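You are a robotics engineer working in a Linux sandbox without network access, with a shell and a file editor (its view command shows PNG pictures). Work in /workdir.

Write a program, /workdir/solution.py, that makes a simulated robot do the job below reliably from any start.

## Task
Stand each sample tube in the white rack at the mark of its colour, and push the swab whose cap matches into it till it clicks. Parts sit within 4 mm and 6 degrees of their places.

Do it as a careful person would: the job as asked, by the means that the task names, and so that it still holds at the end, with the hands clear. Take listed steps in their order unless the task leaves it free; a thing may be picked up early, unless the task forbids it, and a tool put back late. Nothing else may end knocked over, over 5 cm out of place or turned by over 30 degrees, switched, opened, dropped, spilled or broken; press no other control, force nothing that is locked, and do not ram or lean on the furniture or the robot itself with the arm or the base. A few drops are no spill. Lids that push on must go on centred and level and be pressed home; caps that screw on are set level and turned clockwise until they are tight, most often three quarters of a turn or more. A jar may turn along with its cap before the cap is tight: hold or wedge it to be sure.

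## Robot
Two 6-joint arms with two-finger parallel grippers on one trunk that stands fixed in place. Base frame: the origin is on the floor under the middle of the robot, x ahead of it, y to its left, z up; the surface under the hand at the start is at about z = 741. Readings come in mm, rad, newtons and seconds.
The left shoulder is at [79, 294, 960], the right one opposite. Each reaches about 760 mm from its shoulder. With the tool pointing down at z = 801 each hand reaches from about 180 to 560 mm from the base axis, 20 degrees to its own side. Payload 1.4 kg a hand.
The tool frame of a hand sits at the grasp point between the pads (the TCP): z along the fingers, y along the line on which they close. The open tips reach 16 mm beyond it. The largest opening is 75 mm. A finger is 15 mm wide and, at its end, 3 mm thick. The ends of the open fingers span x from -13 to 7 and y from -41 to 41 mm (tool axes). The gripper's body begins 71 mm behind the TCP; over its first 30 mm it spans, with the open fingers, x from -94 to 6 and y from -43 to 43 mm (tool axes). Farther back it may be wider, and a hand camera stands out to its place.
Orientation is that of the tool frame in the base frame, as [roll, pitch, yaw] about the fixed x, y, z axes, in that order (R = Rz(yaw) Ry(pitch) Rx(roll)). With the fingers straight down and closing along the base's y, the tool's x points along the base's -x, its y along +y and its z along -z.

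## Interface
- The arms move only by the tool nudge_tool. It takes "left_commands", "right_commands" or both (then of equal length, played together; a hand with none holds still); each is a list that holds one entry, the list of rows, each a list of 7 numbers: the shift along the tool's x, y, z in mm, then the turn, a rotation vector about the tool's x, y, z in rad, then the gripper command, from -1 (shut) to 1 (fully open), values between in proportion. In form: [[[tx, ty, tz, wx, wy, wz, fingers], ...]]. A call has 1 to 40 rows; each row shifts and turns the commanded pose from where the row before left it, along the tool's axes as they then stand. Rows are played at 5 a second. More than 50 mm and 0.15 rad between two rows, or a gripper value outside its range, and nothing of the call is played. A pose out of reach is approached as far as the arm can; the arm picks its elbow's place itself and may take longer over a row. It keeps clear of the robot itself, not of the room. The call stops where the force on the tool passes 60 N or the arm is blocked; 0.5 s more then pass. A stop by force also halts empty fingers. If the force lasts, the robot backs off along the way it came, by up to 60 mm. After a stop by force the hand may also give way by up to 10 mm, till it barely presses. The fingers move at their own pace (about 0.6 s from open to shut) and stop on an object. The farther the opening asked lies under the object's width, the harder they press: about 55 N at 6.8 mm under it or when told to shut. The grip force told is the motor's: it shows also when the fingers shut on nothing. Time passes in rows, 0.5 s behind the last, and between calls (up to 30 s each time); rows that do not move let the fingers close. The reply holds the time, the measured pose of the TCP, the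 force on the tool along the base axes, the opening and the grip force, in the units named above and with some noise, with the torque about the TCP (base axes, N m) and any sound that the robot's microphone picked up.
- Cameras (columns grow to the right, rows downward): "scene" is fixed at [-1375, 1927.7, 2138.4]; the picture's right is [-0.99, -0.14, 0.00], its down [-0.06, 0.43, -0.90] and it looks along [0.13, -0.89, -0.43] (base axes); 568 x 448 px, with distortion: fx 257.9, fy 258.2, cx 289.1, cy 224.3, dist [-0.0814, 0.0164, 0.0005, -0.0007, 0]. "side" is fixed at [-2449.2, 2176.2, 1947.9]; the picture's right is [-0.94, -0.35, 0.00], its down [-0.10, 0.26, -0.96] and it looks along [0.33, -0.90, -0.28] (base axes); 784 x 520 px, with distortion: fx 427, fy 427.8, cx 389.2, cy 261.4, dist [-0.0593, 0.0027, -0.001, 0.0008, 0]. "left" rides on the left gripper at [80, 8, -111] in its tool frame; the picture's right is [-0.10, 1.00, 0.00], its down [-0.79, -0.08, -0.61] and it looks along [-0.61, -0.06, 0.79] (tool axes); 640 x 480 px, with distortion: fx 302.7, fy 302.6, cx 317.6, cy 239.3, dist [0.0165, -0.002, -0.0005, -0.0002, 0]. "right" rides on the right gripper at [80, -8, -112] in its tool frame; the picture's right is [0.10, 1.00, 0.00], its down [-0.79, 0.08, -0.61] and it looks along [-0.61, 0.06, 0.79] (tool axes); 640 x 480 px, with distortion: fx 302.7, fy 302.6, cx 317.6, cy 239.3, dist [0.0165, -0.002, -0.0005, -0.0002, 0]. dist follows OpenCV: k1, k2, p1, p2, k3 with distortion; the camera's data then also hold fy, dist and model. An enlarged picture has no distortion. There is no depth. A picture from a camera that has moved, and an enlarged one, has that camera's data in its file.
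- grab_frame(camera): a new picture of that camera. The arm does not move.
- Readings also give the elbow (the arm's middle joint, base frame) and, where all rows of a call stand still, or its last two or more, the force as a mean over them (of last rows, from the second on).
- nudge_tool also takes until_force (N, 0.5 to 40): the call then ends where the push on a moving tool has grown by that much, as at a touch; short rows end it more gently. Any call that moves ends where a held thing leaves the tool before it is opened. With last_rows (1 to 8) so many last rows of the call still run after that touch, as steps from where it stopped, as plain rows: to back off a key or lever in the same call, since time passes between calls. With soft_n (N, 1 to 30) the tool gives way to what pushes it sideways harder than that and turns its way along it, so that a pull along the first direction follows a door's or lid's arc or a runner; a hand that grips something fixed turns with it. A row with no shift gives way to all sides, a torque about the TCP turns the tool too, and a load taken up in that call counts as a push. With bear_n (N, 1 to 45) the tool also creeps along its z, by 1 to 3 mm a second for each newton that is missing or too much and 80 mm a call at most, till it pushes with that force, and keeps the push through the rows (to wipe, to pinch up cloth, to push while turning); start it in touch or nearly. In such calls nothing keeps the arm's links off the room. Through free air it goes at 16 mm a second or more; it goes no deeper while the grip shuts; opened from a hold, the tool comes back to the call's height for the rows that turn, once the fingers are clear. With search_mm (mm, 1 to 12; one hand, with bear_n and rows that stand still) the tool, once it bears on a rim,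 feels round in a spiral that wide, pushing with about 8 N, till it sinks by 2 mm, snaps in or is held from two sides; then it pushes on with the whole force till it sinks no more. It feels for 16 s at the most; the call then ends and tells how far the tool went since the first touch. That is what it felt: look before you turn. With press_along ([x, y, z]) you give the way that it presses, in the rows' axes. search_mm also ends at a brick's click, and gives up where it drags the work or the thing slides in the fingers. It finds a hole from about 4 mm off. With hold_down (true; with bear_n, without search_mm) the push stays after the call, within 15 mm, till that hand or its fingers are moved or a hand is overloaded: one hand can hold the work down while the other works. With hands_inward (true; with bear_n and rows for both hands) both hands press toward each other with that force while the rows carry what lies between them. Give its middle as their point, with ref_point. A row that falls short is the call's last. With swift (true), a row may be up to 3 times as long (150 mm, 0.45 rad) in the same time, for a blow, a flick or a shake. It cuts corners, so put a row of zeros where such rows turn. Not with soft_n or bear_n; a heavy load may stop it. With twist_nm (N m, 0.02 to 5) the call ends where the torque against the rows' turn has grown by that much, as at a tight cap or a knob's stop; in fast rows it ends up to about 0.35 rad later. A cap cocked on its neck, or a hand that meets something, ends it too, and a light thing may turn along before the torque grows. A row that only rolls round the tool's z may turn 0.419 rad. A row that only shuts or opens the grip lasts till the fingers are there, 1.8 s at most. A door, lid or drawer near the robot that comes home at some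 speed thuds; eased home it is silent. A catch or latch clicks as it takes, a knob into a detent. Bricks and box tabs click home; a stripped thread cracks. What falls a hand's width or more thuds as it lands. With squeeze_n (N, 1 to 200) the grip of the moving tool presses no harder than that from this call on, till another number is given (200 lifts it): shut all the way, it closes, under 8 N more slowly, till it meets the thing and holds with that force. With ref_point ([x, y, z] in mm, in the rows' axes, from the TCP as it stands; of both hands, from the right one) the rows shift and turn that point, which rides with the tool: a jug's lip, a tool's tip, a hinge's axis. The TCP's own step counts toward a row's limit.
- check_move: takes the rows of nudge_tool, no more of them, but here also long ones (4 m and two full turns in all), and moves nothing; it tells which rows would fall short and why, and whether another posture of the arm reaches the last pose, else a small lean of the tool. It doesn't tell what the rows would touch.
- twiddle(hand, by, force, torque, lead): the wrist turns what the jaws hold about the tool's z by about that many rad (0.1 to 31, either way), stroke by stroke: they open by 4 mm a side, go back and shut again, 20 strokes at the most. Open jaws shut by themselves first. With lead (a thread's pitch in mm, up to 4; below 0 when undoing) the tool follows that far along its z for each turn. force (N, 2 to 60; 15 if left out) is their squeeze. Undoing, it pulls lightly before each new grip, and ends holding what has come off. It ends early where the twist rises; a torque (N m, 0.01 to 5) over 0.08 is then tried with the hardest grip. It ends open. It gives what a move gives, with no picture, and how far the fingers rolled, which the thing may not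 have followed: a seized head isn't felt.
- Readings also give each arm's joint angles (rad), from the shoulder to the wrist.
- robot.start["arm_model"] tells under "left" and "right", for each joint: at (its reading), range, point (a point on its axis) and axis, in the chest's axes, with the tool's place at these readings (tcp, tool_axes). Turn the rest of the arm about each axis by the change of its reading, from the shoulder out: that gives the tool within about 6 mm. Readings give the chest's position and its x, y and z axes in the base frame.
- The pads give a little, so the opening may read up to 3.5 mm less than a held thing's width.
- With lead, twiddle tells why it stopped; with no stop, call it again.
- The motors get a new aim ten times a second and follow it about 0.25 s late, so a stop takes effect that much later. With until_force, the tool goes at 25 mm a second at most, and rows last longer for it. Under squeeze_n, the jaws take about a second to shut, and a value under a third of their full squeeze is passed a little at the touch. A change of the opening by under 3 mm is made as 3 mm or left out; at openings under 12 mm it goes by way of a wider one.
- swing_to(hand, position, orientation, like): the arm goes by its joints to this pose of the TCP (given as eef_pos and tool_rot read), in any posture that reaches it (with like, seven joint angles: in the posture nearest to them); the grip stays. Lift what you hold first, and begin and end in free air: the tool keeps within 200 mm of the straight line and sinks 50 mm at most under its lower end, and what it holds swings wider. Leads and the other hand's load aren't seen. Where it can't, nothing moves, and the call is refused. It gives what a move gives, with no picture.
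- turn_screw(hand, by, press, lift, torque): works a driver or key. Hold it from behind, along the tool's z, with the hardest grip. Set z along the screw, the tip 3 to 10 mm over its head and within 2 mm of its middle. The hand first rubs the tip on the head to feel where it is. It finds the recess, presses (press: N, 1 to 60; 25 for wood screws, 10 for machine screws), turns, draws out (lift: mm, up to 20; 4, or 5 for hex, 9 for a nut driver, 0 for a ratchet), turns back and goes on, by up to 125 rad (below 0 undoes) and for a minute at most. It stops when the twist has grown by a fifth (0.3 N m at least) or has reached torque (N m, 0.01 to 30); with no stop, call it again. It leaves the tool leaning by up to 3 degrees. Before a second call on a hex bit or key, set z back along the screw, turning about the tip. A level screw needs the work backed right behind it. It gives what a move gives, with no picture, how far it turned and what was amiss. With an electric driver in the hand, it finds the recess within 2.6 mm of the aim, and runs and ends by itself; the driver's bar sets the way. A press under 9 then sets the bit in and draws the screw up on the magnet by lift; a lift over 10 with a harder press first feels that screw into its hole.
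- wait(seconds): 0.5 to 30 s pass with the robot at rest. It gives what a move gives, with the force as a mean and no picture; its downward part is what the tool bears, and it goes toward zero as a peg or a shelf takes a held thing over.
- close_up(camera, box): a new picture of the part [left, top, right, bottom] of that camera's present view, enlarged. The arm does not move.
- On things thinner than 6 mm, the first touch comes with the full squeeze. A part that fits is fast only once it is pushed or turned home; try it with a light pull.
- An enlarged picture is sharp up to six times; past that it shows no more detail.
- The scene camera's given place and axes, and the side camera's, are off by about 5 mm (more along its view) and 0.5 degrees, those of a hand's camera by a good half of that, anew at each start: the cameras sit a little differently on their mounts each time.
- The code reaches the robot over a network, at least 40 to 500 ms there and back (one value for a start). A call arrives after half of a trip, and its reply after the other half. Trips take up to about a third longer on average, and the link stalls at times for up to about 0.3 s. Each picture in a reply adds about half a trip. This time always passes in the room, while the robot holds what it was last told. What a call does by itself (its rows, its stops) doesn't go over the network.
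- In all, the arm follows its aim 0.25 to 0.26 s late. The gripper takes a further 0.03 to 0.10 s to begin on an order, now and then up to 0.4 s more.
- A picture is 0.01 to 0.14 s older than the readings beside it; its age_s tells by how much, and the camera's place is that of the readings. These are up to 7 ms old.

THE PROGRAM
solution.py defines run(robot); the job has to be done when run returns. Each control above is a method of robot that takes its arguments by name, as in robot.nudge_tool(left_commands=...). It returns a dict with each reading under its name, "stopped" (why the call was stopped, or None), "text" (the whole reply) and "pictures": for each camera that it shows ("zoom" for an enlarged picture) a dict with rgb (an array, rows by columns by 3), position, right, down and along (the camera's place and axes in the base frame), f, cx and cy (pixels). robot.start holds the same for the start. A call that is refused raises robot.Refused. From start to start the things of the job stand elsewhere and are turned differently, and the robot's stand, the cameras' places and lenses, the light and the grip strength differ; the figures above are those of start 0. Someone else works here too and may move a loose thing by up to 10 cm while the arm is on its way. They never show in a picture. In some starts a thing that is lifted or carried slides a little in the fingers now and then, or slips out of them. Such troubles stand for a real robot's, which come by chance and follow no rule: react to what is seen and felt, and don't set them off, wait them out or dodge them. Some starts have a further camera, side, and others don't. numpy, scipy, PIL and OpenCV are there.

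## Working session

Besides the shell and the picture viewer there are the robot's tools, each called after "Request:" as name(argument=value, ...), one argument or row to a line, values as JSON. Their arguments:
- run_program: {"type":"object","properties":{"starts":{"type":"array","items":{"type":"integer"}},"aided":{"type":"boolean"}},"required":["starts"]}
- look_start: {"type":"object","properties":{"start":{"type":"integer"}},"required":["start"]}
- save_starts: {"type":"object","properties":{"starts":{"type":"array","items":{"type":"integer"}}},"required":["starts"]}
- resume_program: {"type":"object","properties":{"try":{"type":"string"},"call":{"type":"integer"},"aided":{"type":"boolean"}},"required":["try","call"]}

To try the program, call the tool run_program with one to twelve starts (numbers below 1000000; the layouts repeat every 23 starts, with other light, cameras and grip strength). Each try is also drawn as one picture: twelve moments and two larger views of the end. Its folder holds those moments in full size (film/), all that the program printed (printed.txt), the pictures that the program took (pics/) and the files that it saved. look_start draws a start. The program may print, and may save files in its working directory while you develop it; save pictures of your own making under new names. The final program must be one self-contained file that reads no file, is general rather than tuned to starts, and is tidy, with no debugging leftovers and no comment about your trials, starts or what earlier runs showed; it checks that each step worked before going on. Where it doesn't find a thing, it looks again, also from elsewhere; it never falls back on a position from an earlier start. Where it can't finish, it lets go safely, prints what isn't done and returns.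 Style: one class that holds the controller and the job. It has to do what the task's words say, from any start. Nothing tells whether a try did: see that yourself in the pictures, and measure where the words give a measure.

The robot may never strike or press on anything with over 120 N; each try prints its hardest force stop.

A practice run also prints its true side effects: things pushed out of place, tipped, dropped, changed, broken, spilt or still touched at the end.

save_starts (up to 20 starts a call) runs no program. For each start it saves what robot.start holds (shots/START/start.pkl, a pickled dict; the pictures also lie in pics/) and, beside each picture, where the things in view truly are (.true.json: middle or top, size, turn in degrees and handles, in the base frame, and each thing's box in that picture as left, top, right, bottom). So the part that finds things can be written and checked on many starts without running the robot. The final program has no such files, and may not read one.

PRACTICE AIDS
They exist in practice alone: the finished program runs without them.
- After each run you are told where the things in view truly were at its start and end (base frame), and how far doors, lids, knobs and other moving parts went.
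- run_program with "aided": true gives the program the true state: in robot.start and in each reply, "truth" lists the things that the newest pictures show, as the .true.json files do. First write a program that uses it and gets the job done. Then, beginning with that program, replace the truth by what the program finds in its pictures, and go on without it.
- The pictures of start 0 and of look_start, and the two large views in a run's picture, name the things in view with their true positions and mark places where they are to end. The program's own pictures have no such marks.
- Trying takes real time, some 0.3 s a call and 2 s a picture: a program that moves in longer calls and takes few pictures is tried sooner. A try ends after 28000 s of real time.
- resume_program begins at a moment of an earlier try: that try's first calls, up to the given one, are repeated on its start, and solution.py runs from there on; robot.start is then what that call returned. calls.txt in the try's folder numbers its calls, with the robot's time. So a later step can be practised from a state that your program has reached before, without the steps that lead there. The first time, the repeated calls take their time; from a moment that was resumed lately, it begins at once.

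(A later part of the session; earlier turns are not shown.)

```bash
cd /workdir && cat src/e_job.py
```

```text
    # ------------------------------------------------------------ finding the things

    def look_from(self, arm, position, yaw, tilt):
        """A whole view from about this place, drawn back or leant out as far as the arm needs."""
        inward = unit((arm.shoulder - position) * [1, 1, 0])
        for pull, lean in product(range(0, 201, 25), (0, 8)):
            pose = frame(position + pull * inward, attitude(yaw, tilt + lean))
            if self.reaches(arm, [self.raised(arm, pose), pose]):
                break
        self.travel(arm, pose)
        return self.look(arm)

    def view_of(self, arm, point, yaw):
        """A whole view of a point from high up, heading for yaw."""
        position = np.r_[point[:2], 0] - turn(UP * np.radians(yaw)) @ [95, 0, 0] + UP * (self.table + 215)
        return self.look_from(arm, position, yaw, 24)

    def survey(self):
        """Calibrate both hands on their fingertips and on the rack, and find the tubes and swabs."""
        views, mounted = [], set()
        for arm in self.arms:
            self.park(arm)
        for arm in self.arms:
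            own = [self.make_view(arm, self.robot.start['pictures'][arm.name])]
            own[0].angles, own[0].opening = np.array(self.robot.start[f'{arm.name}_joint angles'])[JOINTS], 75.
            for x, y, yaw, tilt in ((320, 150, -15, 26), (270, 130, -15, 15), (360, 130, -10, 38), (320, 40, -25, 26),
                                    (330, 250, -30, 30), (280, -40, -30, 20), (400, 60, -20, 30)):
                own.append(self.look_from(arm, np.array([x, y * arm.side, 975.]), yaw * arm.side, tilt))
                if arm.name not in mounted and self.calibrate_mount(arm, own):
                    mounted.add(arm.name)
                self.find_rack(own[-1:])
                if arm.calibrated and arm.name in mounted:
                    break
            else:
                return False
            near, far = carry(self.rack, [[0, 60 * arm.side, 60], [-110, 20 * arm.side, 190]])
            yaw = (self.facing + self.radial(arm, near)) / 2
            own.append(self.look_from(arm, near - turn(UP * np.radians(yaw)) @ [10, 0, 0], yaw, 25))
            own.append(self.look_from(arm, far, self.facing - 42 * arm.side, 24))
            views += own[1:]
            note('survey', arm.name, [v.on_rack for v in own[1:]], self.state[:5], np.sqrt(self.doubt[0, 0]), (inverse(arm.told_mount) @ arm.mount)[:3, 3])  #D
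        for least, item in product((15, 4), self.items.values()):      # the plain ones first: they claim their patches
            if item.pose is None and self.locate(item, views, self.standing_guesses(item, views), least):
                item.holder = item.last = item.pose[:2, 3]
        return True

    def find_again(self, item):
        """Look for an item from ever more places. If it has moved with its holder, find the others in that, too."""
        side = 1 if item.kind == 'tube' else -1
        last = np.r_[carry(self.rack, [-30, 240 * side, 0])[:2] if item.last is None else item.last, 0]
        views, near = [], self.arms[int(last[1] < 0)]
        stands = [(near, last + [0, 50, 0], 10), (near, last - [0, 50, 0], -25 * near.side)]
        stands += [(self.arms[y < 0], np.array([x, y, 0.]), 0) for x, y in
                   sorted(product((330, 500), (-260, -90, 90, 260)), key=lambda spot: np.linalg.norm(spot - last[:2]))]
        stands = [(arm, point, self.radial(arm, point) + swing) for arm, point, swing in stands]
        stands[5:5] = [(arm, carry(self.rack, [70, y * arm.side, 0]), self.facing - across * arm.side)
                       for arm in self.arms for y, across in ((50, 65), (-50, 50))]      # along the rack's back
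        for arm, point, yaw in stands:
            views.append(self.view_of(arm, point, yaw))
            guesses = chain(self.standing_guesses(item, views[-2:]), self.stray_guesses(item, views))
            if len(views) > 1 and self.locate(item, views, guesses, max(17 - len(views), 7)):
                break
        else:
            return False
        item.last = item.pose[:2, 3]
        stored = upright(item.pose) and abs(item.pose[2, 3] - self.table - item.stored * self.scale) < 8
        if stored and gaps(item.pose[None, :3, 3] * [1, 1, 0], self.obstacles()[:1])[0] > 0:
            for other in self.items.values():
                if other.kind == item.kind and not other.seated and (
                        other is item or self.locate(other, views, self.standing_guesses(other, views), 8)):
                    other.holder = other.last = other.pose[:2, 3]
        return True

    def sight(self, view, item, deviation, place=None):
        """Measure an item anew in a close view, near its last pose or upright at a place. Tells whether it showed."""
        prior = item.pose if place is None else frame(place)
        fallen, middle = not upright(prior), carry(prior, -UP * item.middle * self.scale)
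        covariance = spread([deviation, deviation, min(0.6 * deviation, 2.5)], [2, 2, 5] if fallen else 1)
        found = self.fit_item(view, item, prior, covariance, fallen)
        if found.share < 0.75:
            for pixel, _ in self.loose_patches(view, item):
                shift = on_level(view, pixel, middle[2]) - middle
                if np.linalg.norm(shift) < 6 + 2 * deviation * (1 + fallen):
                    others = [self.fit_item(view, item, prior, covariance, fallen, start=shifted(prior, shift))]
                    others += [self.stray_fit(view, item, middle + shift)] if fallen and deviation > 3 else []
                    found = max(found, *others, key=lambda fitted: fitted.score)
        note('sight', item.name, found.count, round(found.share, 2), found.pose[:3, 3] - prior[:3, 3], found.pose[:3, 3], np.degrees(found.pose[:2, 2]), view=view, item=item, pose=found.pose, free=fallen)  #D
        if found.score < 4 or found.count < 9:
            return False
        item.pose = found.pose if fallen else frame(found.pose[:3, 3])
        return True

    def measure_grip(self, view, free=True):
        """Measure how the held item sits in the fingers. Tells whether it showed there."""
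        arm, item = view.arm, view.arm.held
        covariance, fits = spread([2, 1, 2], [1.5, 3, 1.5], view.tool[:3, :3]), []
        searches = ([0], [0], 0.85), ([-6, -3, 3, 6], [0], 0.75), (range(-30, 31, 3), [0, -7, 7, -14], 0)
        for leans, slides, enough in searches:
            for lean, slide in product(leans, slides):
                pose = view.tool @ frame(rotation=turn([0, np.radians(lean), 0])) @ arm.grip @ frame(UP * slide)
                fits.append(self.fit_item(view, item, pose, covariance, free))
                change = twist_to(view.tool @ arm.grip, fits[-1].pose)
                fits[-1].score -= 0.4 * np.linalg.norm(change[:3]) + 10 * np.linalg.norm(change[3:])
            found = max(fits, key=lambda f: f.score)
            if found.share > enough:
                break
        H = inverse(view.tool) @ found.pose; note('grip', item.name, found.count, round(found.share, 2), len(fits), H[:3, 3], 'lean', np.degrees([np.arctan2(-H[0, 2], -H[2, 2]), H[1, 2]]), 'w', self.width(arm), view=view, item=item, pose=found.pose, free=free)  #D
        if found.count < 10 or found.share < 0.45:
            return False
        arm.grip = inverse(view.tool) @ found.pose
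        return True

    # ------------------------------------------------------------ the steps

    def holds(self, arm):
        return abs(self.width(arm) - arm.span) < 4.5

    def check_grip(self, arm, free=True):
        """A close view in which the held item has been measured anew, or None if it is lost."""
        view = self.look(arm, True) if self.holds(arm) else None
        return view if view and self.measure_grip(view, free) else None

    def held_point(self, arm, depth):
        """Where the held item's axis is, so far under its top."""
        return carry(self.tool(arm) @ arm.grip, -UP * depth * self.scale)

    def bring(self, arm, depth, place, yaw, within):
        """Hold the item upright, with the point so far under its top at a place."""
        pose = self.holding(arm.grip, place + UP * depth * self.scale, yaw)
        return self.settle(arm, pose, carry(arm.grip, -UP * depth * self.scale), within)

    def let_go(self, arm):
        """Open the fingers a little and draw them up off the item."""
        item = arm.held
        item.pose = self.tool(arm) @ arm.grip if self.holds(arm) else None
        self.set_opening(arm, arm.span + 12)
        arm.held = arm.grip = None
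        self.lift(arm, 36)

    def set_down(self, arm, pose):
        """Lower the held item into a pose until it touches something, and let go of it."""
        tool = pose @ inverse(arm.grip)
        self.travel(arm, self.raised(arm, tool, arm.grip, arm.held) if upright(pose) else shifted(tool, UP * 30))
        self.settle(arm, shifted(tool, UP * (self.tool(arm) - tool)[2, 3]), within=1.5)
        self.shift(arm, UP * ((tool - self.tool(arm))[2, 3] - 5), 3., until_force=10)
        self.let_go(arm)

    def pick(self, item, plan):
        """Take an item as planned and lift it clear. Tells whether the hand holds it."""
        arm, fallen, across = plan.arm, not upright(item.pose), plan.tool[:3, 1]
        back = -plan.tool[:3, 2] if fallen else UP
        note('PICK', item.name, arm.name, round(np.degrees(np.arccos(-plan.grip[2, 2]))), plan.via is not None and (plan.via[:3, 3], plan.via[:3, 2]), round(getattr(plan, 'put', 0)), getattr(plan, 'info', ''))  #D

        def over(height):
            """The planned pose of the tool, drawn back so far, made to suit the item as it was last seen."""
            axis = item.pose[:3, 2]
            rotation = turn(np.cross(unit(axis - across * (axis @ across)), axis)) @ plan.tool[:3, :3]
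            hold = -UP * plan.depth
            return frame(carry(item.pose, hold) + back * height - rotation @ carry(plan.grip, hold), rotation)

        if not self.travel(arm, over(42), plan.opening) and np.linalg.norm((self.tool(arm) - over(42))[:3, 3]) > 20:
            note('TROUBLE travel', item.name)  #D
            return False
        if not self.sight(self.look(arm, True), item, 8):
            note('TROUBLE not there', item.name)  #D
            item.missed.append(item.pose[:3, 3])
            item.pose = None
            return False
        item.seated = self.at_seat(item)
        if item.seated or fallen and np.linalg.norm(twist_to(plan.tool, over(0)) * [1, 1, 1, 60, 60, 60]) > 18:
            note('TROUBLE elsewhere', item.name)  #D
            return False
        self.settle(arm, over(30), within=1.5)
        if fallen:      # the table tells the depth better than the camera does
            if self.sight(self.look(arm, True), item, 2):
                self.settle(arm, over(20), within=1.)
            self.shift(arm, (over(-8) - self.tool(arm))[:3, 3], 3., until_force=10)
        else:
            self.shift(arm, (over(2) - self.tool(arm))[:3, 3], 5., until_force=14)
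            if not self.sight(self.look(arm, True), item, 1.5) or (self.tool(arm) - over(0))[2, 3] > 9:
                note('TROUBLE at grasp', item.name, (self.tool(arm) - over(0))[:3, 3])  #D
                self.lift(arm, 40)
                return False
            self.settle(arm, over(0))
        arm.held, arm.grip = item, plan.grip.copy() if fallen else inverse(self.tool(arm)) @ item.pose
        arm.source, arm.span = self.tool(arm) @ arm.grip, 2 * plan.radius * self.scale
        self.set_opening(arm, 0., squeeze_n=SQUEEZE[plan.radius])
        if not self.holds(arm):
            note('TROUBLE no hold', item.name, self.width(arm))  #D
            self.let_go(arm)
            return False
        arm.grip[1, 3], item.pose = 0., None
        if fallen:
            self.shift(arm, 25 * back + 30 * UP)
        else:
            self.lift(arm, (self.raised(arm, self.tool(arm), arm.grip, item) - self.tool(arm))[2, 3])
        return True

    def stand_tube(self, arm, yaw):
        """Lower the held tube into its hole until it stands on the bottom. Tells whether it does."""
        tube, length = arm.held, TUBE_LENGTH

        def miss():
            return self.held_point(arm, length) - self.hole(tube.colour)

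        self.travel(arm, self.holding(arm.grip, self.hole(tube.colour) + UP * (20 + length * self.scale), yaw))
        for height in (20, 4, 4, 4, 4):
            self.bring(arm, length, self.hole(tube.colour) + UP * height, yaw, 4 if height > 4 else 0.7)
            if not self.check_grip(arm):
                return False
            note('over', height, miss(), self.state[:4])  #D
            if height == 4 and np.linalg.norm(miss()[:2]) < 1.2:
                break
        for _ in range(3):
            self.shift(arm, UP * (-45 - miss()[2]), 3., until_force=10, rest=0)
            if not self.check_grip(arm, False):
                return False
            note('in', miss(), miss()[2] / self.scale)  #D
            if miss()[2] < -28 * self.scale and np.linalg.norm(miss()[:2]) < 8:
                self.let_go(arm)
                return self.sight(self.look(arm, True), tube, 2, self.seat(tube))
            if miss()[2] > -2:
                break
        self.lift(arm, 25 - miss()[2])
        return False

    def lead_swab(self, arm, yaw, bias):
        """Lead the held swab into its tube until the cap rests on the rim. Tells whether it does."""
        swab, tube = arm.held, self.items['tube', arm.held.colour]
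        back, lean = turn(UP * np.radians(yaw)) @ [-1, 0, 0], np.zeros(3)

        def mouth():
            return self.seat(tube) + lean

        def miss(depth):
            return self.held_point(arm, depth) - mouth()

        def check(free):
            view = self.check_grip(arm, free)
            if view and self.sight(view, tube, 2.5, self.seat(tube) if view.on_rack else mouth()):
                lean[:] = tube.pose[:3, 3] - self.seat(tube)
            return view

        # The camera of a leaning hand sees the rack only from further back.
        distance = np.clip(260 * -arm.grip[0, 2] - 70, 40, 140)
        above = self.holding(arm.grip, mouth() + distance * back + UP * (12 + SWAB_LENGTH * self.scale), yaw)
        self.travel(arm, above)
        if not check(True):
            return False
        for aside, height in ((30, 12), (bias, 6), (bias, 6), (bias, 6)):
            self.bring(arm, SWAB_LENGTH, mouth() + aside * back + UP * height, yaw, 4 if height > 6 else 0.7)
            if not check(True):
                return False
            note('over', aside, miss(SWAB_LENGTH), lean)  #D
            off = np.linalg.norm((miss(SWAB_LENGTH) - bias * back)[:2])
            if off < 1.3:
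                break
        if off > 3:
            return False
        self.shift(arm, UP * (-12 - miss(SWAB_LENGTH)[2]), 4., rest=2)
        note('dip', miss(SWAB_LENGTH), self.reply[f'{arm.name}_ft_force']); self.look(arm, True)  #D
        if miss(SWAB_LENGTH)[2] < -6:
            self.shift(arm, UP * 5 - miss(PLUG_END), 4., until_force=12)
            for aside in (-1, -1, -3, 1, -4.5, 2.5):
                if not check(False) or not upright(self.tool(arm) @ arm.grip, 11):
                    break
                self.settle(arm, shifted(self.tool(arm), aside * back + UP * 3 - miss(PLUG_END)))
                self.shift(arm, UP * (-1.5 - miss(CAP_HEIGHT)[2]), 3.)
                inside = check(False) and miss(CAP_HEIGHT)[2] < 5.5 and np.linalg.norm(miss(CAP_HEIGHT)[:2]) < 5
                note('plug', miss(CAP_HEIGHT), np.degrees((self.tool(arm) @ arm.grip)[:2, 2]), self.reply[f'{arm.name}_ft_force'])  #D
                if inside or self.clicked:
                    self.let_go(arm)
                    return self.sight(self.look(arm, True), swab, 2, self.seat(swab)) or self.clicked
                note('TROUBLE plug')  #D
                self.lift(arm, 13)
        self.lift(arm, 20 - miss(SWAB_LENGTH)[2])
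        return False

    def press_home(self, swab):
        """Press on the cap with the shut fingertips, ever harder, until it clicks. Tells whether it did."""
        for tilt, arm in product(range(10, 50, 3), sorted(self.arms, key=lambda arm: arm.parked)):
            grip, yaw = frame([4.5, 0, 16], attitude(0, tilt).T), self.radial(arm, self.seat(swab))
            if self.reaches(arm, [self.holding(grip, self.seat(swab) + UP * 16, yaw)]):
                break
        note('PRESS', swab.name, arm.name, tilt, round(yaw))  #D
        self.clicked = False
        self.travel(arm, self.holding(grip, self.seat(swab) + UP * 16, yaw), 0.)
        for height, within in ((7, 1.), (3, 0.7)):
            swab.seated = self.sight(self.look(arm, True), swab, 1.5, self.seat(swab)) or self.clicked
            if self.clicked or not swab.seated:
                return self.clicked
            self.settle(arm, self.holding(grip, swab.pose[:3, 3] + UP * height, yaw), grip[:3, 3], within)
        touch = shifted(arm.command, UP * (swab.pose[2, 3] - (self.tool(arm) @ grip)[2, 3]))
        angles = solve(arm, touch, self.angles(arm))[0]
        give, level = -forward(arm, angles)[1][2] / JOINT_STIFFNESS, self.reading(arm)[2, 3]

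        def pressing(force):
            """The command with which the soft joints press straight down with this force."""
            return forward(arm, angles + force * give)[0]

        for force in range(5, 51, 5):
            through = self.play(arm, [pressing(force)], 6., 2)
            note('p', force, self.reading(arm)[2, 3] - level, self.reply.get(f'{arm.name}_mean force'), self.clicked)  #D
            if self.clicked or not through or level - self.reading(arm)[2, 3] > 10 + 0.6 * force:
                break
        if through:
            self.play(arm, [pressing(force / 2), touch], 12., 0)
        self.shift(arm, UP * 20)
        return self.clicked

    def at_seat(self, item):
        return upright(item.pose) and np.linalg.norm((item.pose[:3, 3] - self.seat(item)) * [0.6, 0.6, 1]) < 5

    def fetch(self, item):
        """One try to get an item into a hand so that it can be seated. Gives the arm that holds it, or None."""
        plan = self.plan_upright(item) if upright(item.pose) else self.plan_fallen(item)
        if plan is None:
            note('TROUBLE no plan', item.name)  #D
            item.missed.append(item.pose[:3, 3])
            item.pose = None
        if plan is None or not self.pick(item, plan):
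            item.failures += 1
        elif plan.via is None or not self.holds(plan.arm):
            return plan.arm
        else:
            self.set_down(plan.arm, plan.via)
        return None

    def deliver(self, item):
        """Bring an item to its place in the rack, trying again after each mishap."""
        arm, self.clicked, patience = None, False, len(item.missed) + 3
        for bias in (0, 0, -2, 2) * 3:
            if arm is None:
                if item.seated or len(item.missed) >= patience or item.pose is None and not self.find_again(item):
                    return
                arm = self.fetch(item)
                if arm is None:
                    continue
            self.check_grip(arm)
            heading = self.holds(arm) and self.seating(arm, item, arm.grip, (22, 15, 8, -5, -20))
            if heading:
                yaw, _ = heading
                item.seated = self.stand_tube(arm, yaw) if item.kind == 'tube' else self.lead_swab(arm, yaw, bias)
                item.clicked = self.clicked
                if item.seated:
                    return
            elif self.holds(arm):
                self.set_down(arm, arm.source)
            note('TROUBLE finish', item.name, bool(heading))  #D
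            if not (arm.held and self.holds(arm)):
                note('LOST', item.name, self.width(arm))  #D
                arm.held = arm.grip = None
                arm = None
        if arm:
            self.set_down(arm, arm.source)

    def work(self):
        """All tubes, then all swabs, each kind from the near end of its holder on; then the clicks."""
        for kind, arm in zip(KINDS, self.arms):
            items = [item for item in self.items.values() if item.kind == kind and not item.seated]
            items.sort(key=lambda item: np.inf if item.last is None else np.linalg.norm(item.last - arm.shoulder[:2]))
            for item in items:
                if kind == 'tube' or self.items['tube', item.colour].seated:
                    self.deliver(item)
        for colour in self.order:
            swab = self.items['swab', colour]
            if swab.seated and not swab.clicked:
                swab.clicked = any(self.press_home(swab) for _ in range(3))

    def run(self):
        try:
            if self.survey():
                self.work()
                self.work()       # once more for what is left
        except (self.robot.Refused, np.linalg.LinAlgError) as error:
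            print(f'The work was broken off: {error}')
        for arm in self.arms:
            if arm.held:
                self.set_down(arm, arm.source)
            self.park(arm)
        for item in self.items.values():
            if not item.seated:
                print(f'Not done: the {item.name} is not in its place.')
            elif item.kind == 'swab' and not item.clicked:
                print(f'Not done: the {item.name} is in its tube but has not clicked.')


def run(robot):
    Job(robot).run()
```

```bash
cd /workdir && cat src/a_geom.py src/c_know.py
```

```text
"""Stand the sample tubes in the rack by colour and click the matching swab into each.

The hand cameras guide every move. Outlines of the rack, the tubes and the swabs are fitted to
the pictures; the rack, which is fixed, also calibrates the arms' readings and the size of the set.
Lengths are in mm, poses are 4 x 4 matrices in the base frame, twists are (shift, rotation vector).
"""
from functools import cache, partial
from itertools import chain, islice, pairwise, permutations, product
from types import SimpleNamespace

import cv2
import numpy as np
from scipy.linalg import block_diag
from scipy.spatial.transform import Rotation

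HUES = {'red': 0, 'yellow': 44, 'green': 132, 'blue': 218, 'purple': 278}
COLOURS = list(HUES)
DARK, PALE, ANY = 5, 6, 7             # kinds of edge beside the five colours
JOINTS = [0, 1, 3, 4, 5, 6]           # the joints that move, among the seven readings
UP = np.array([0., 0., 1.])

# The set at scale 1. A tube or swab has its origin in the middle of its top, with z up.
RACK_HEIGHT, HOLE_PITCH, HOLE_DEPTH = 40., 45., 34.
TUBE_RADIUS, TUBE_LENGTH = 8.5, 90.
CAP_RADIUS, CAP_HEIGHT, PLUG_END, STICK_RADIUS, SWAB_LENGTH = 7.63, 25., 34.2, 1.27, 103.3

# Of each kind: its top over the table in its holder, that holder's half width and height,
# the middle of its colour under its top, and where a fallen one can be taken (depth under its top, radius).
KINDS = {'tube': SimpleNamespace(stored=95., shelf=(24., 30.), middle=17., radius=TUBE_RADIUS, length=TUBE_LENGTH,
                                 holds=[(depth, TUBE_RADIUS) for depth in (13, 30, 45, 60, 77)]),
         'swab': SimpleNamespace(stored=110., shelf=(14., 85.), middle=12., radius=CAP_RADIUS, length=SWAB_LENGTH,
                                 holds=[(8, CAP_RADIUS), (46, STICK_RADIUS), (62, STICK_RADIUS)])}

# A finger from the gripper's body to its tip: z in the tool's frame, its least x, its thickness.
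FINGER = np.array([[-100, -94, 28], [-62, -94, 28], [-52, -75, 25], [-30, -45, 15], [-12, -30, 8], [16, -6, 3]])
# Balls round the gripper's body, the wrist and the camera's bracket: middle in the tool's frame, radius.
HAND_BALLS = np.array([[-44, 0, -120, 36], [-44, 0, -175, 48], [45, 0, -115, 14]])
CAMERA_RADIUS = 28.
# The wrist's last two axes cross at this point of the tool's frame; a motor stands out from it, away from the arm.
WRIST, MOTOR_OFFSET, MOTOR_RADIUS = (-44., 0., -166.), 66., 44.

PICK_OPENING = 33.
SQUEEZE = {TUBE_RADIUS: 30, CAP_RADIUS: 50, STICK_RADIUS: 20}         # N, by the radius of the part that is held
JOINT_STIFFNESS = np.array([300, 300, 300, 14, 14, 8]) * 1000.        # N mm per rad
LIFT_SLACK = np.array([0, 0, -0.005, 0.014, 0, 0])                    # rad lost to friction as a descent turns upward

# Deviations of an arm's errors: joint offsets, turn and shift in the base's and in the tool's axes,
# and a local rest that fades as the hand travels.
ARM_ERRORS = np.repeat([0.023, 0.023, 4.5, 0.013, 3., 0.005, 1., 0.003], 3)


# ---------------------------------------------------------------- geometry

def turn(vector):
    """The rotation matrix of a rotation vector."""
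    return cv2.Rodrigues(np.asarray(vector, float))[0]


def skew(v):
    return np.array([[0, -v[2], v[1]], [v[2], 0, -v[0]], [-v[1], v[0], 0]])


def unit(v):
    return v / (np.linalg.norm(v, axis=-1, keepdims=True) + 1e-12)


def frame(position=(0, 0, 0), rotation=np.eye(3)):
    pose = np.eye(4)
    pose[:3, :3], pose[:3, 3] = rotation, position
    return pose


def inverse(pose):
    return frame(-pose[:3, :3].T @ pose[:3, 3], pose[:3, :3].T)


def carry(pose, points):
    """Points given in the frame of a pose, in the frame that the pose is given in."""
    return np.asarray(points, float) @ pose[:3, :3].T + pose[:3, 3]


def shifted(pose, shift):
    return frame(pose[:3, 3] + shift, pose[:3, :3])


def twisted(pose, twist):
    return frame(pose[:3, 3] + twist[:3], turn(twist[3:]) @ pose[:3, :3])


def twist_to(start, end):
    spin = Rotation.from_matrix(end[:3, :3] @ start[:3, :3].T).as_rotvec()
    return np.r_[end[:3, 3] - start[:3, 3], spin]


def spread(shift, degrees, axes=np.eye(3)):
    """The covariance of a twist, from its deviations along and about the given axes."""
    root = np.kron(np.eye(2), axes) * np.r_[np.ones(3) * shift, np.ones(3) * np.radians(degrees)]
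    return root @ root.T


def aligned(rotation, axis):
    """The rotation, turned by the least that lays its z along an axis."""
    spin = np.cross(rotation[:, 2], axis)
    return turn(unit(spin) * np.arctan2(np.linalg.norm(spin), rotation[:, 2] @ axis)) @ rotation


def upright(pose, degrees=8):
    return pose[2, 2] > np.cos(np.radians(degrees))


def lying(yaw, rise=0.):
    """The rotation of an item whose top points along the heading yaw, so many rad over the level."""
    return turn(UP * yaw) @ turn([0, np.pi / 2 - rise, 0])


def attitude(yaw, tilt):
    """Fingers down, then leaning out by tilt degrees towards the heading yaw."""
    return turn(UP * np.radians(yaw)) @ turn([0, -np.radians(tilt), 0]) @ np.diag([-1., 1., -1.])


@cache
def finger_hull():
    """Points on the finger that lies towards the tool's y, with the fingers shut."""
    points = []
    for z in np.linspace(-100, 16, 16):
        back, thickness = (np.interp(z, FINGER[:, 0], FINGER[:, column]) for column in (1, 2))
        points += product(np.linspace(6, back, 2 - int(back / 14)), (0, thickness), [z])
    return np.array(points)


def gaps(points, boxes):
    """How far each point is from the nearest of the boxes; less than zero within one.

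    A box stands on the table and is x, y, yaw, its half sizes along x and y, a radius round that, and its top.
    """
    local = ((points[:, None, :2] - boxes[:, :2]) @ [1, 1j]) * np.exp(-1j * boxes[:, 2])
    x, y, z = abs(local.real) - boxes[:, 3], abs(local.imag) - boxes[:, 4], points[:, 2:] - boxes[:, 6]
    aside = np.where(np.minimum(x, y) > 0, np.hypot(x, y), np.maximum(x, y)) - boxes[:, 5]
    return np.where(np.minimum(aside, z) > 0, np.hypot(aside, z), np.maximum(aside, z)).min(1)


def forward(arm, angles):
    """The tool's pose at these joint angles, and the Jacobian of its twist."""
    rotation, offset, axes, points = np.eye(3), np.zeros(3), [], []
    for axis, point, angle in zip(arm.axes, arm.points, angles - arm.zero):
        axes.append(rotation @ axis)
        points.append(rotation @ point + offset)
        rotation = rotation @ turn(axis * angle)
        offset = points[-1] - rotation @ point
    pose = frame(offset, rotation) @ arm.home
    return pose, np.vstack([np.cross(axes, pose[:3, 3] - points).T, np.transpose(axes)])


def solve(arm, pose, angles, margin=0.):
    """Joint angles for a pose, beginning at the given ones, and whether they reach it."""
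    weight = np.r_[1, 1, 1, 200, 200, 200]
    for _ in range(25):
        now, jacobian = forward(arm, angles)
        error, jacobian = weight * twist_to(now, pose), weight[:, None] * jacobian
        if np.linalg.norm(error) < 0.3:
            return angles, True
        step = np.linalg.solve(jacobian.T @ jacobian + 60 * np.eye(6), jacobian.T @ error)
        angles = np.clip(angles + step * min(1, 0.5 / np.abs(step).max()),
                         arm.limits[:, 0] + margin, arm.limits[:, 1] - margin)
    return angles, False



# ---------------------------------------------------------------- the controller and the job

class Job:
    def __init__(self, robot):
        self.robot, self.reply = robot, robot.start
        # What the rack's pictures calibrate: the scale, the rack's x, y, z and yaw, both arms' errors.
        self.state = np.r_[1., 450, 0, 781, 0, np.zeros(48)]
        self.doubt = np.diag(np.r_[0.05, 100, 100, 10, 0.5, ARM_ERRORS, ARM_ERRORS] ** 2)
        self.order, self.clicked, self.chance = None, False, np.random.default_rng(0)
        self.arms = [self.make_arm(name, index) for index, name in enumerate(('left', 'right'))]
        self.items = {(kind, colour): SimpleNamespace(kind=kind, colour=colour, name=f'{colour} {kind}',
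                                                      pose=None, holder=None, last=None, missed=[], failures=0,
                                                      seated=False, clicked=False, **vars(KINDS[kind]))
                      for kind in KINDS for colour in COLOURS}

    def make_arm(self, name, index):
        model, chest = self.reply['arm_model'][name], np.array(self.reply['chest position'])
        zero, limits, points, axes = (np.array(model[key])[JOINTS] for key in ('at', 'range', 'point', 'axis'))
        home = frame(model['tcp'] + chest, Rotation.from_matrix(np.transpose(model['tool_axes'])).as_matrix())
        arm = SimpleNamespace(name=name, side=1 - 2 * index, zero=zero, limits=limits, points=points + chest,
                              axes=unit(axes), home=home, errors=slice(5 + 24 * index, 29 + 24 * index),
                              opening=75., held=None, span=0., grip=None, source=None, parked=False, calibrated=False)
        picture = self.reply['pictures'][name]
        arm.shoulder = arm.points[0]
        arm.command = arm.seen_from = self.reading(arm)
        arm.focal = picture['f']
        arm.told_mount = arm.mount = inverse(arm.command) @ self.told_camera(picture)
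        return arm

    # ------------------------------------------------------------ where the hands and the rack are

    @property
    def scale(self):
        return self.state[0]

    @property
    def rack(self):
        return frame(self.state[1:4], turn(UP * self.state[4]))

    @property
    def facing(self):
        """The heading in degrees that meets the rack's front squarely."""
        return np.degrees(self.state[4])

    @property
    def table(self):
        return self.state[3] - RACK_HEIGHT * self.scale

    def hole(self, colour):
        return carry(self.rack, [0, (self.order.index(colour) - 2) * HOLE_PITCH * self.scale, 0])

    def reading(self, arm):
        rotation = Rotation.from_euler('xyz', self.reply[f'{arm.name}_tool_rot']).as_matrix()
        return frame(self.reply[f'{arm.name}_eef_pos'], rotation)

    def angles(self, arm):
        return np.array(self.reply[f'{arm.name}_joint angles'])[JOINTS]

    def width(self, arm):
        return self.reply[f'{arm.name}_gripper_width']

    @staticmethod
    def told_camera(picture):
        axes = np.transpose([picture['right'], picture['down'], picture['along']])
        return frame(picture['position'], Rotation.from_matrix(axes).as_matrix())

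    @staticmethod
    def error_map(arm, angles):
        """The tool's twist off its reading for each of the arm's errors."""
        pose, jacobian = forward(arm, angles)
        return np.c_[jacobian, np.eye(6), np.kron(np.eye(2), pose[:3, :3]), np.eye(6)]

    def correction(self, arm, angles):
        return self.error_map(arm, angles) @ self.state[arm.errors]

    def tool(self, arm):
        """Where the tool truly is."""
        return twisted(self.reading(arm), self.correction(arm, self.angles(arm)))

    def as_read(self, arm, pose, angles, margin=0.):
        """The reading and the joint angles with which the tool truly has a pose, and whether it reaches."""
        for _ in range(2):
            reading = twisted(pose, -self.correction(arm, angles))
            angles, reached = solve(arm, reading, angles, margin)
        return twisted(pose, -self.correction(arm, angles)), angles, reached

    # ------------------------------------------------------------ seeing

    def make_view(self, arm, picture):
        view = SimpleNamespace(
            arm=arm, image=np.float32(picture['rgb']), zoom=picture['f'] / arm.focal, masked=True,
            focal=np.array([picture['f'], picture.get('fy', picture['f'])]),
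            centre=np.array([picture['cx'], picture['cy']]), dist=np.array(picture.get('dist', np.zeros(5))),
            reading=self.told_camera(picture) @ inverse(arm.told_mount),
            angles=self.angles(arm), opening=self.width(arm))
        return self.place(view)

    def place(self, view):
        """Give a view the best known pose of its camera."""
        view.tool = twisted(view.reading, self.correction(view.arm, view.angles))
        view.camera = view.tool @ view.arm.mount
        return view

    def calibrate_mount(self, arm, views):
        """Find from the fingertips in the pictures where the camera truly sits on the hand."""
        shifts = []
        for view in views:
            view.masked = False
            found = fit(self.place(view), lambda eye: finger_outline(view.opening), 1, view.tool, spread(4, 0.1),
                        reaches=(9, 6, 4, 2.5, 1.5, 1))
            view.masked = True
            if found.share > 0.72:
                shifts.append((inverse(view.tool) @ found.pose)[:3, 3])
        if shifts:
            arm.mount = shifted(arm.mount, -np.median(shifts, axis=0))
        return bool(shifts)

    def calibrate(self, view, guess=None):
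        """Fit the rack to a view and learn from it, in a Kalman step. Tells whether it showed."""
        arm, moved = view.arm, twist_to(view.arm.seen_from, view.reading)
        fade = np.ones(len(self.state))
        fade[arm.errors][18:] = np.exp(-np.linalg.norm(moved[:3]) / 200 - np.linalg.norm(moved[3:]) - 0.02)
        self.state *= fade
        self.doubt = self.doubt * np.outer(fade, fade)
        self.doubt[arm.errors, arm.errors] += np.diag((1 - fade[arm.errors] ** 2) * ARM_ERRORS ** 2)
        arm.seen_from, rack = view.reading, self.rack
        self.place(view)
        effect, lever = np.zeros((6, len(self.state))), np.eye(6)
        lever[:3, 3:] = -skew(rack[:3, 3] - view.tool[:3, 3])
        effect[:3, 0] = (view.camera[:3, 3] - rack[:3, 3]) / self.scale
        effect[[0, 1, 2, 5], [1, 2, 3, 4]] = 1
        effect[:, arm.errors] = -lever @ self.error_map(arm, view.angles)
        expected = effect @ self.doubt @ effect.T
        found = fit(view, partial(rack_outline, order=self.order), self.scale, rack, expected, guess)
        if found.count < 30 or found.share < 0.4:
            return False
        gain = self.doubt @ effect.T @ np.linalg.inv(expected)
        self.state += gain @ twist_to(rack, found.pose)
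        self.doubt -= gain @ (expected - found.covariance) @ gain.T
        self.place(view)
        return True

    def best_rack(self, view):
        """The row of marks in a view that fits the rack best: its count of edges, pose and order."""
        best = 0, None, None
        for pose, order in rack_guesses(self.place(view), self.state[3]):
            found = fit(view, partial(rack_outline, order=order), self.scale, pose, spread(15, 3))
            if found.share > 0.6 and found.count > best[0] and self.order in (None, order):
                best = found.count, found.pose, order
        return best

    def find_rack(self, views):
        """Find the rack in the views, without knowing where it will show, and calibrate from them."""
        for view in sorted(views, key=lambda view: -self.best_rack(view)[0]):
            count, pose, order = self.best_rack(view)
            if count >= 90 and self.order is None:
                self.order = order
                self.state[[1, 2, 4]] = *pose[:2, 3], np.arctan2(pose[1, 0], pose[0, 0])
            if self.order and count and self.calibrate(view, pose):
                view.arm.calibrated = True

    def fit_item(self, view, item, pose, covariance, free=False, **options):
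        outline = partial(tube_outline if item.kind == 'tube' else swab_outline, colour=item.colour, free=free)
        return fit(view, outline, self.scale, pose, covariance, **options)

    def sized(self, view, spot, area):
        """Whether a patch of so many pixels has about the size of a band or a cap at this spot on the table."""
        size = area * (carry(inverse(view.camera), spot)[2] / view.focal[0] / self.scale) ** 2
        return 120 < size < 1100 and np.hypot(*spot[:2]) < 850 and -6 < spot[2] - self.table < 140

    def loose_patches(self, view, item):
        """The patches of an item's colour, but for the rack's marks and the other item of that colour."""
        known = self.hole(item.colour) + self.scale * np.array([[-21, 0, 0], [-30, 0, -11]]) @ self.rack[:3, :3].T
        for other in self.items.values():
            if other is not item and other.colour == item.colour and other.pose is not None:
                known = np.vstack([known, carry(other.pose, -UP * other.middle * self.scale)])
        eye = self.place(view).camera[:3, 3]
        return [(middle, area) for middle, area in patches(view, item.colour)
                if np.linalg.norm(np.cross(known - eye, unit(on_level(view, middle, 0) - eye)), axis=1).min() > 10]

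    def holder_spots(self, kind):
        """Where the items of a kind were seen in their holder."""
        return [item.holder for item in self.items.values() if item.kind == kind and item.holder is not None]

    def standing_guesses(self, item, views):
        """Fits of the item to each patch of its colour: in its holder or, a dropped tube, on top of something."""
        spots = self.holder_spots(item.kind)
        perches = (item.shelf[1], RACK_HEIGHT) if item.kind == 'tube' and item.holder is not None else ()
        for view in views:
            for (middle, area), level in product(self.loose_patches(view, item), (item.stored - item.length, *perches)):
                spot = on_level(view, middle, self.table + (level + item.length - item.middle) * self.scale)
                top = spot + UP * item.middle * self.scale
                if level in perches:
                    borne = abs(gaps(top[None] - UP * item.length * self.scale, self.obstacles(item))[0]) < 6
                else:
                    borne = item.holder is None or np.linalg.norm(spots - top[:2], axis=1).min() < 130
                if borne and self.sized(view, spot, area):
                    yield self.fit_item(view, item, frame(top), spread([6, 6, 2], 1), reaches=(6, 3, 1.5, 1))

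    def stray_fit(self, view, item, spot):
        """The best fit of an item, standing, leaning or lying, whose colour has its middle at a spot."""
        height = spot[2] - self.table - item.radius * self.scale
        steep = np.arcsin(np.clip(height / (item.length - item.middle) / self.scale, 0, 1))
        rises = [0., -0.25, -0.5, steep] if height < 15 else [0., steep, 0.5 * steep, np.pi / 2]
        guesses = [frame(spot - UP * height * (height < 6), lying(yaw, rise)) @ frame(UP * item.middle * self.scale)
                   for rise in rises for yaw in np.arange(0, 2 * np.pi, 0.2 / (np.cos(rise) + 0.01))]
        covariance = spread([4, 4, 2], [3, 3, 8])
        fits = [self.fit_item(view, item, guess, covariance, not upright(guess), reaches=(5, 2.5, 1.5, 1))
                for guess in guesses]
        return max(fits, key=lambda found: found.score - 6 * (0.15 < abs(found.pose[2, 2]) < 0.98))

    def stray_guesses(self, item, views):
        """Fits of the item to each patch of its colour that the newest view shares with another."""
        newest, spots = views[-1], []
        fresh = self.loose_patches(newest, item)
        for other in views[:-1]:
            for (a, area), (b, other_area) in product(fresh, self.loose_patches(other, item)):
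                spot, gap = crossing(newest, a, other, b)
                propped = gaps(spot[None] * [1, 1, 0], self.obstacles())[0] < 45
                borne = spot[2] - self.table < (1.15 * (item.stored - item.middle) * self.scale if propped else 25)
                if (gap < 8 and borne and self.sized(newest, spot, area) and self.sized(other, spot, other_area)
                        and all(np.linalg.norm(spot - known) > 10 for known in spots)):
                    spots.append(spot)
                    yield from (self.stray_fit(view, item, spot) for view in (newest, other))

    def evidence(self, item, pose, views):
        """How strongly the views speak for a pose of an item; less so where a close look has missed it."""
        covariance = spread([3, 3, 1.5], 1 if upright(pose) else 2)
        fits = [self.fit_item(view, item, pose, covariance, not upright(pose), reaches=(4, 2, 1)) for view in views]
        misses = sum(np.linalg.norm(pose[:3, 3] - place) < 25 for place in item.missed)
        return sum(found.count * max(found.share - 0.5, 0) for found in fits) / (1 + misses)

    def locate(self, item, views, guesses, least):
        """Give an item the pose of the guess that the views bear out best. Tells whether one is good enough."""
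        rated = [(self.evidence(item, guess.pose, views), guess.pose) for guess in guesses if guess.share > 0.5]
        evidence, pose = max(rated, key=lambda pair: pair[0], default=(0, None))
        note('store', item.name, round(evidence), pose is not None and (pose[:3, 3], pose[:3, 2]), len(rated))  #D
        if evidence > least:
            item.pose = frame(pose[:3, 3]) if upright(pose) else pose
        return evidence > least
```

```bash
cd /workdir && cat build.sh binj.sh ed.py drops.py; ls; ls runs* | tail -5
```

```text
#!/bin/bash
cd /workdir
if [ "$1" = final ]; then cat src/*.py | grep -v '#D$' > solution.py; else cat src/*.py devtail.py > solution.py; fi
python -m py_compile solution.py && wc -l solution.py
#!/bin/bash
cd /workdir; ./build.sh; echo "NDROP,SEED=${1:-2},${2:-0}" >> solution.py; cat inject.py >> solution.py
def sub(f,a,b):
    f='src/'+F[f]; s=open(f).read(); assert s.count(a)==1,(f,a,s.count(a)); open(f,'w').write(s.replace(a,b))
def between(f,a,b,new):
    f='src/'+F[f]; s=open(f).read(); i=s.index(a); j=s.index(b,i) if b else len(s); open(f,'w').write(s[:i]+new+s[j:])
import os
F={n[0]:n for n in os.listdir('src') if n.endswith('.py')}
import sys,glob,re
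for d in sorted(sum((glob.glob(f'runs/{a}*') for a in sys.argv[1:]),[])):
    T=open(d+'/notes.txt').read().split('\n'); cur=None; out=[]
    def flush():
        if cur: print(d[5:],cur,'|',' '.join(out[:int(26)]),'...' if len(out)>26 else '')
    def vec(l): return [[float(x) for x in m.replace(',',' ').split()] for m in re.findall(r'\[([-\d\., ]+)\]',l)]
    last=None
    for l in T:
        w=l.split()
        if len(w)<4: continue
        c=w[0][1:]
        if w[2] in('DROP','LOST') and cur!=w[3]+' '+w[4]: flush(); cur=w[3]+' '+w[4]; out=[]
        if not cur: continue
        if w[2]=='DROP': out.append(f'{c}:drop'+str([round(x) for x in vec(l)[0]]).replace(' ',''))
        if w[2]=='store' and cur in l and 'array' in l: v=vec(l); last=f'@{w[5]}'+(str([round(x) for x in v[0]])+str([round(x,1) for x in v[1]])).replace(' ','')
        if w[2] in('PICK','PRESS') and cur not in l: flush(); cur=None; continue
        if w[2] in('PICK','TROUBLE','LOST') and last: out.append(last); last=None
        if w[2]=='PICK': out.append(f'{c}:'+('V' if 'array' in l else 'D')+w[5][0]+(l[l.rindex(' (',0,len(l)):].replace('np.float64','').replace(' ','') if l.endswith(')') else w[6]))
        if w[2]=='TROUBLE': out.append(f'{c}:!'+w[3]+(w[4] if w[3] in('no','not','at') else ''))
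        if w[2]=='LOST': out.append('L')
    flush()
__pycache__
ba.py
ba2.py
binj.sh
build.sh
devlib.py
devtail.py
drops.py
e1.py
e2.py
e3.py
e4.py
e5.py
e6.py
e7.py
ed.py
fake.py
fshow.py
inject.py
inject2.py
kin.py
lay.py
lint.py
mkexp.py
mont.py
off.py
pics
probe.py
rp.py
runs
seg.sh
shots
show.py
solution.py
src
start0
stats.py
t1.py
t10.py
t11.py
t12.py
t13.py
t14.py
t15.py
t16.py
t17.py
t18.py
t19.py
t2.py
t20.py
t21.py
t22.py
t23.py
t24.py
t25.py
t26.py
t27.py
t28.py
t29.py
t3.py
t30.py
t31.py
t32.py
t33.py
t34.py
t35.py
t36.py
t37.py
t38.py
t39.py
t4.py
t5.py
t6.py
t60.py
t61.py
t62.py
t63.py
t64.py
t65.py
t66.py
t67.py
t68.py
t69.py
t7.py
t70.py
t71.py
t72.py
t8.py
t9.py
tmp
vis.py
x1.py
x2.py
032_start39
032_start41
032_start42
032_start43
032_start45
```

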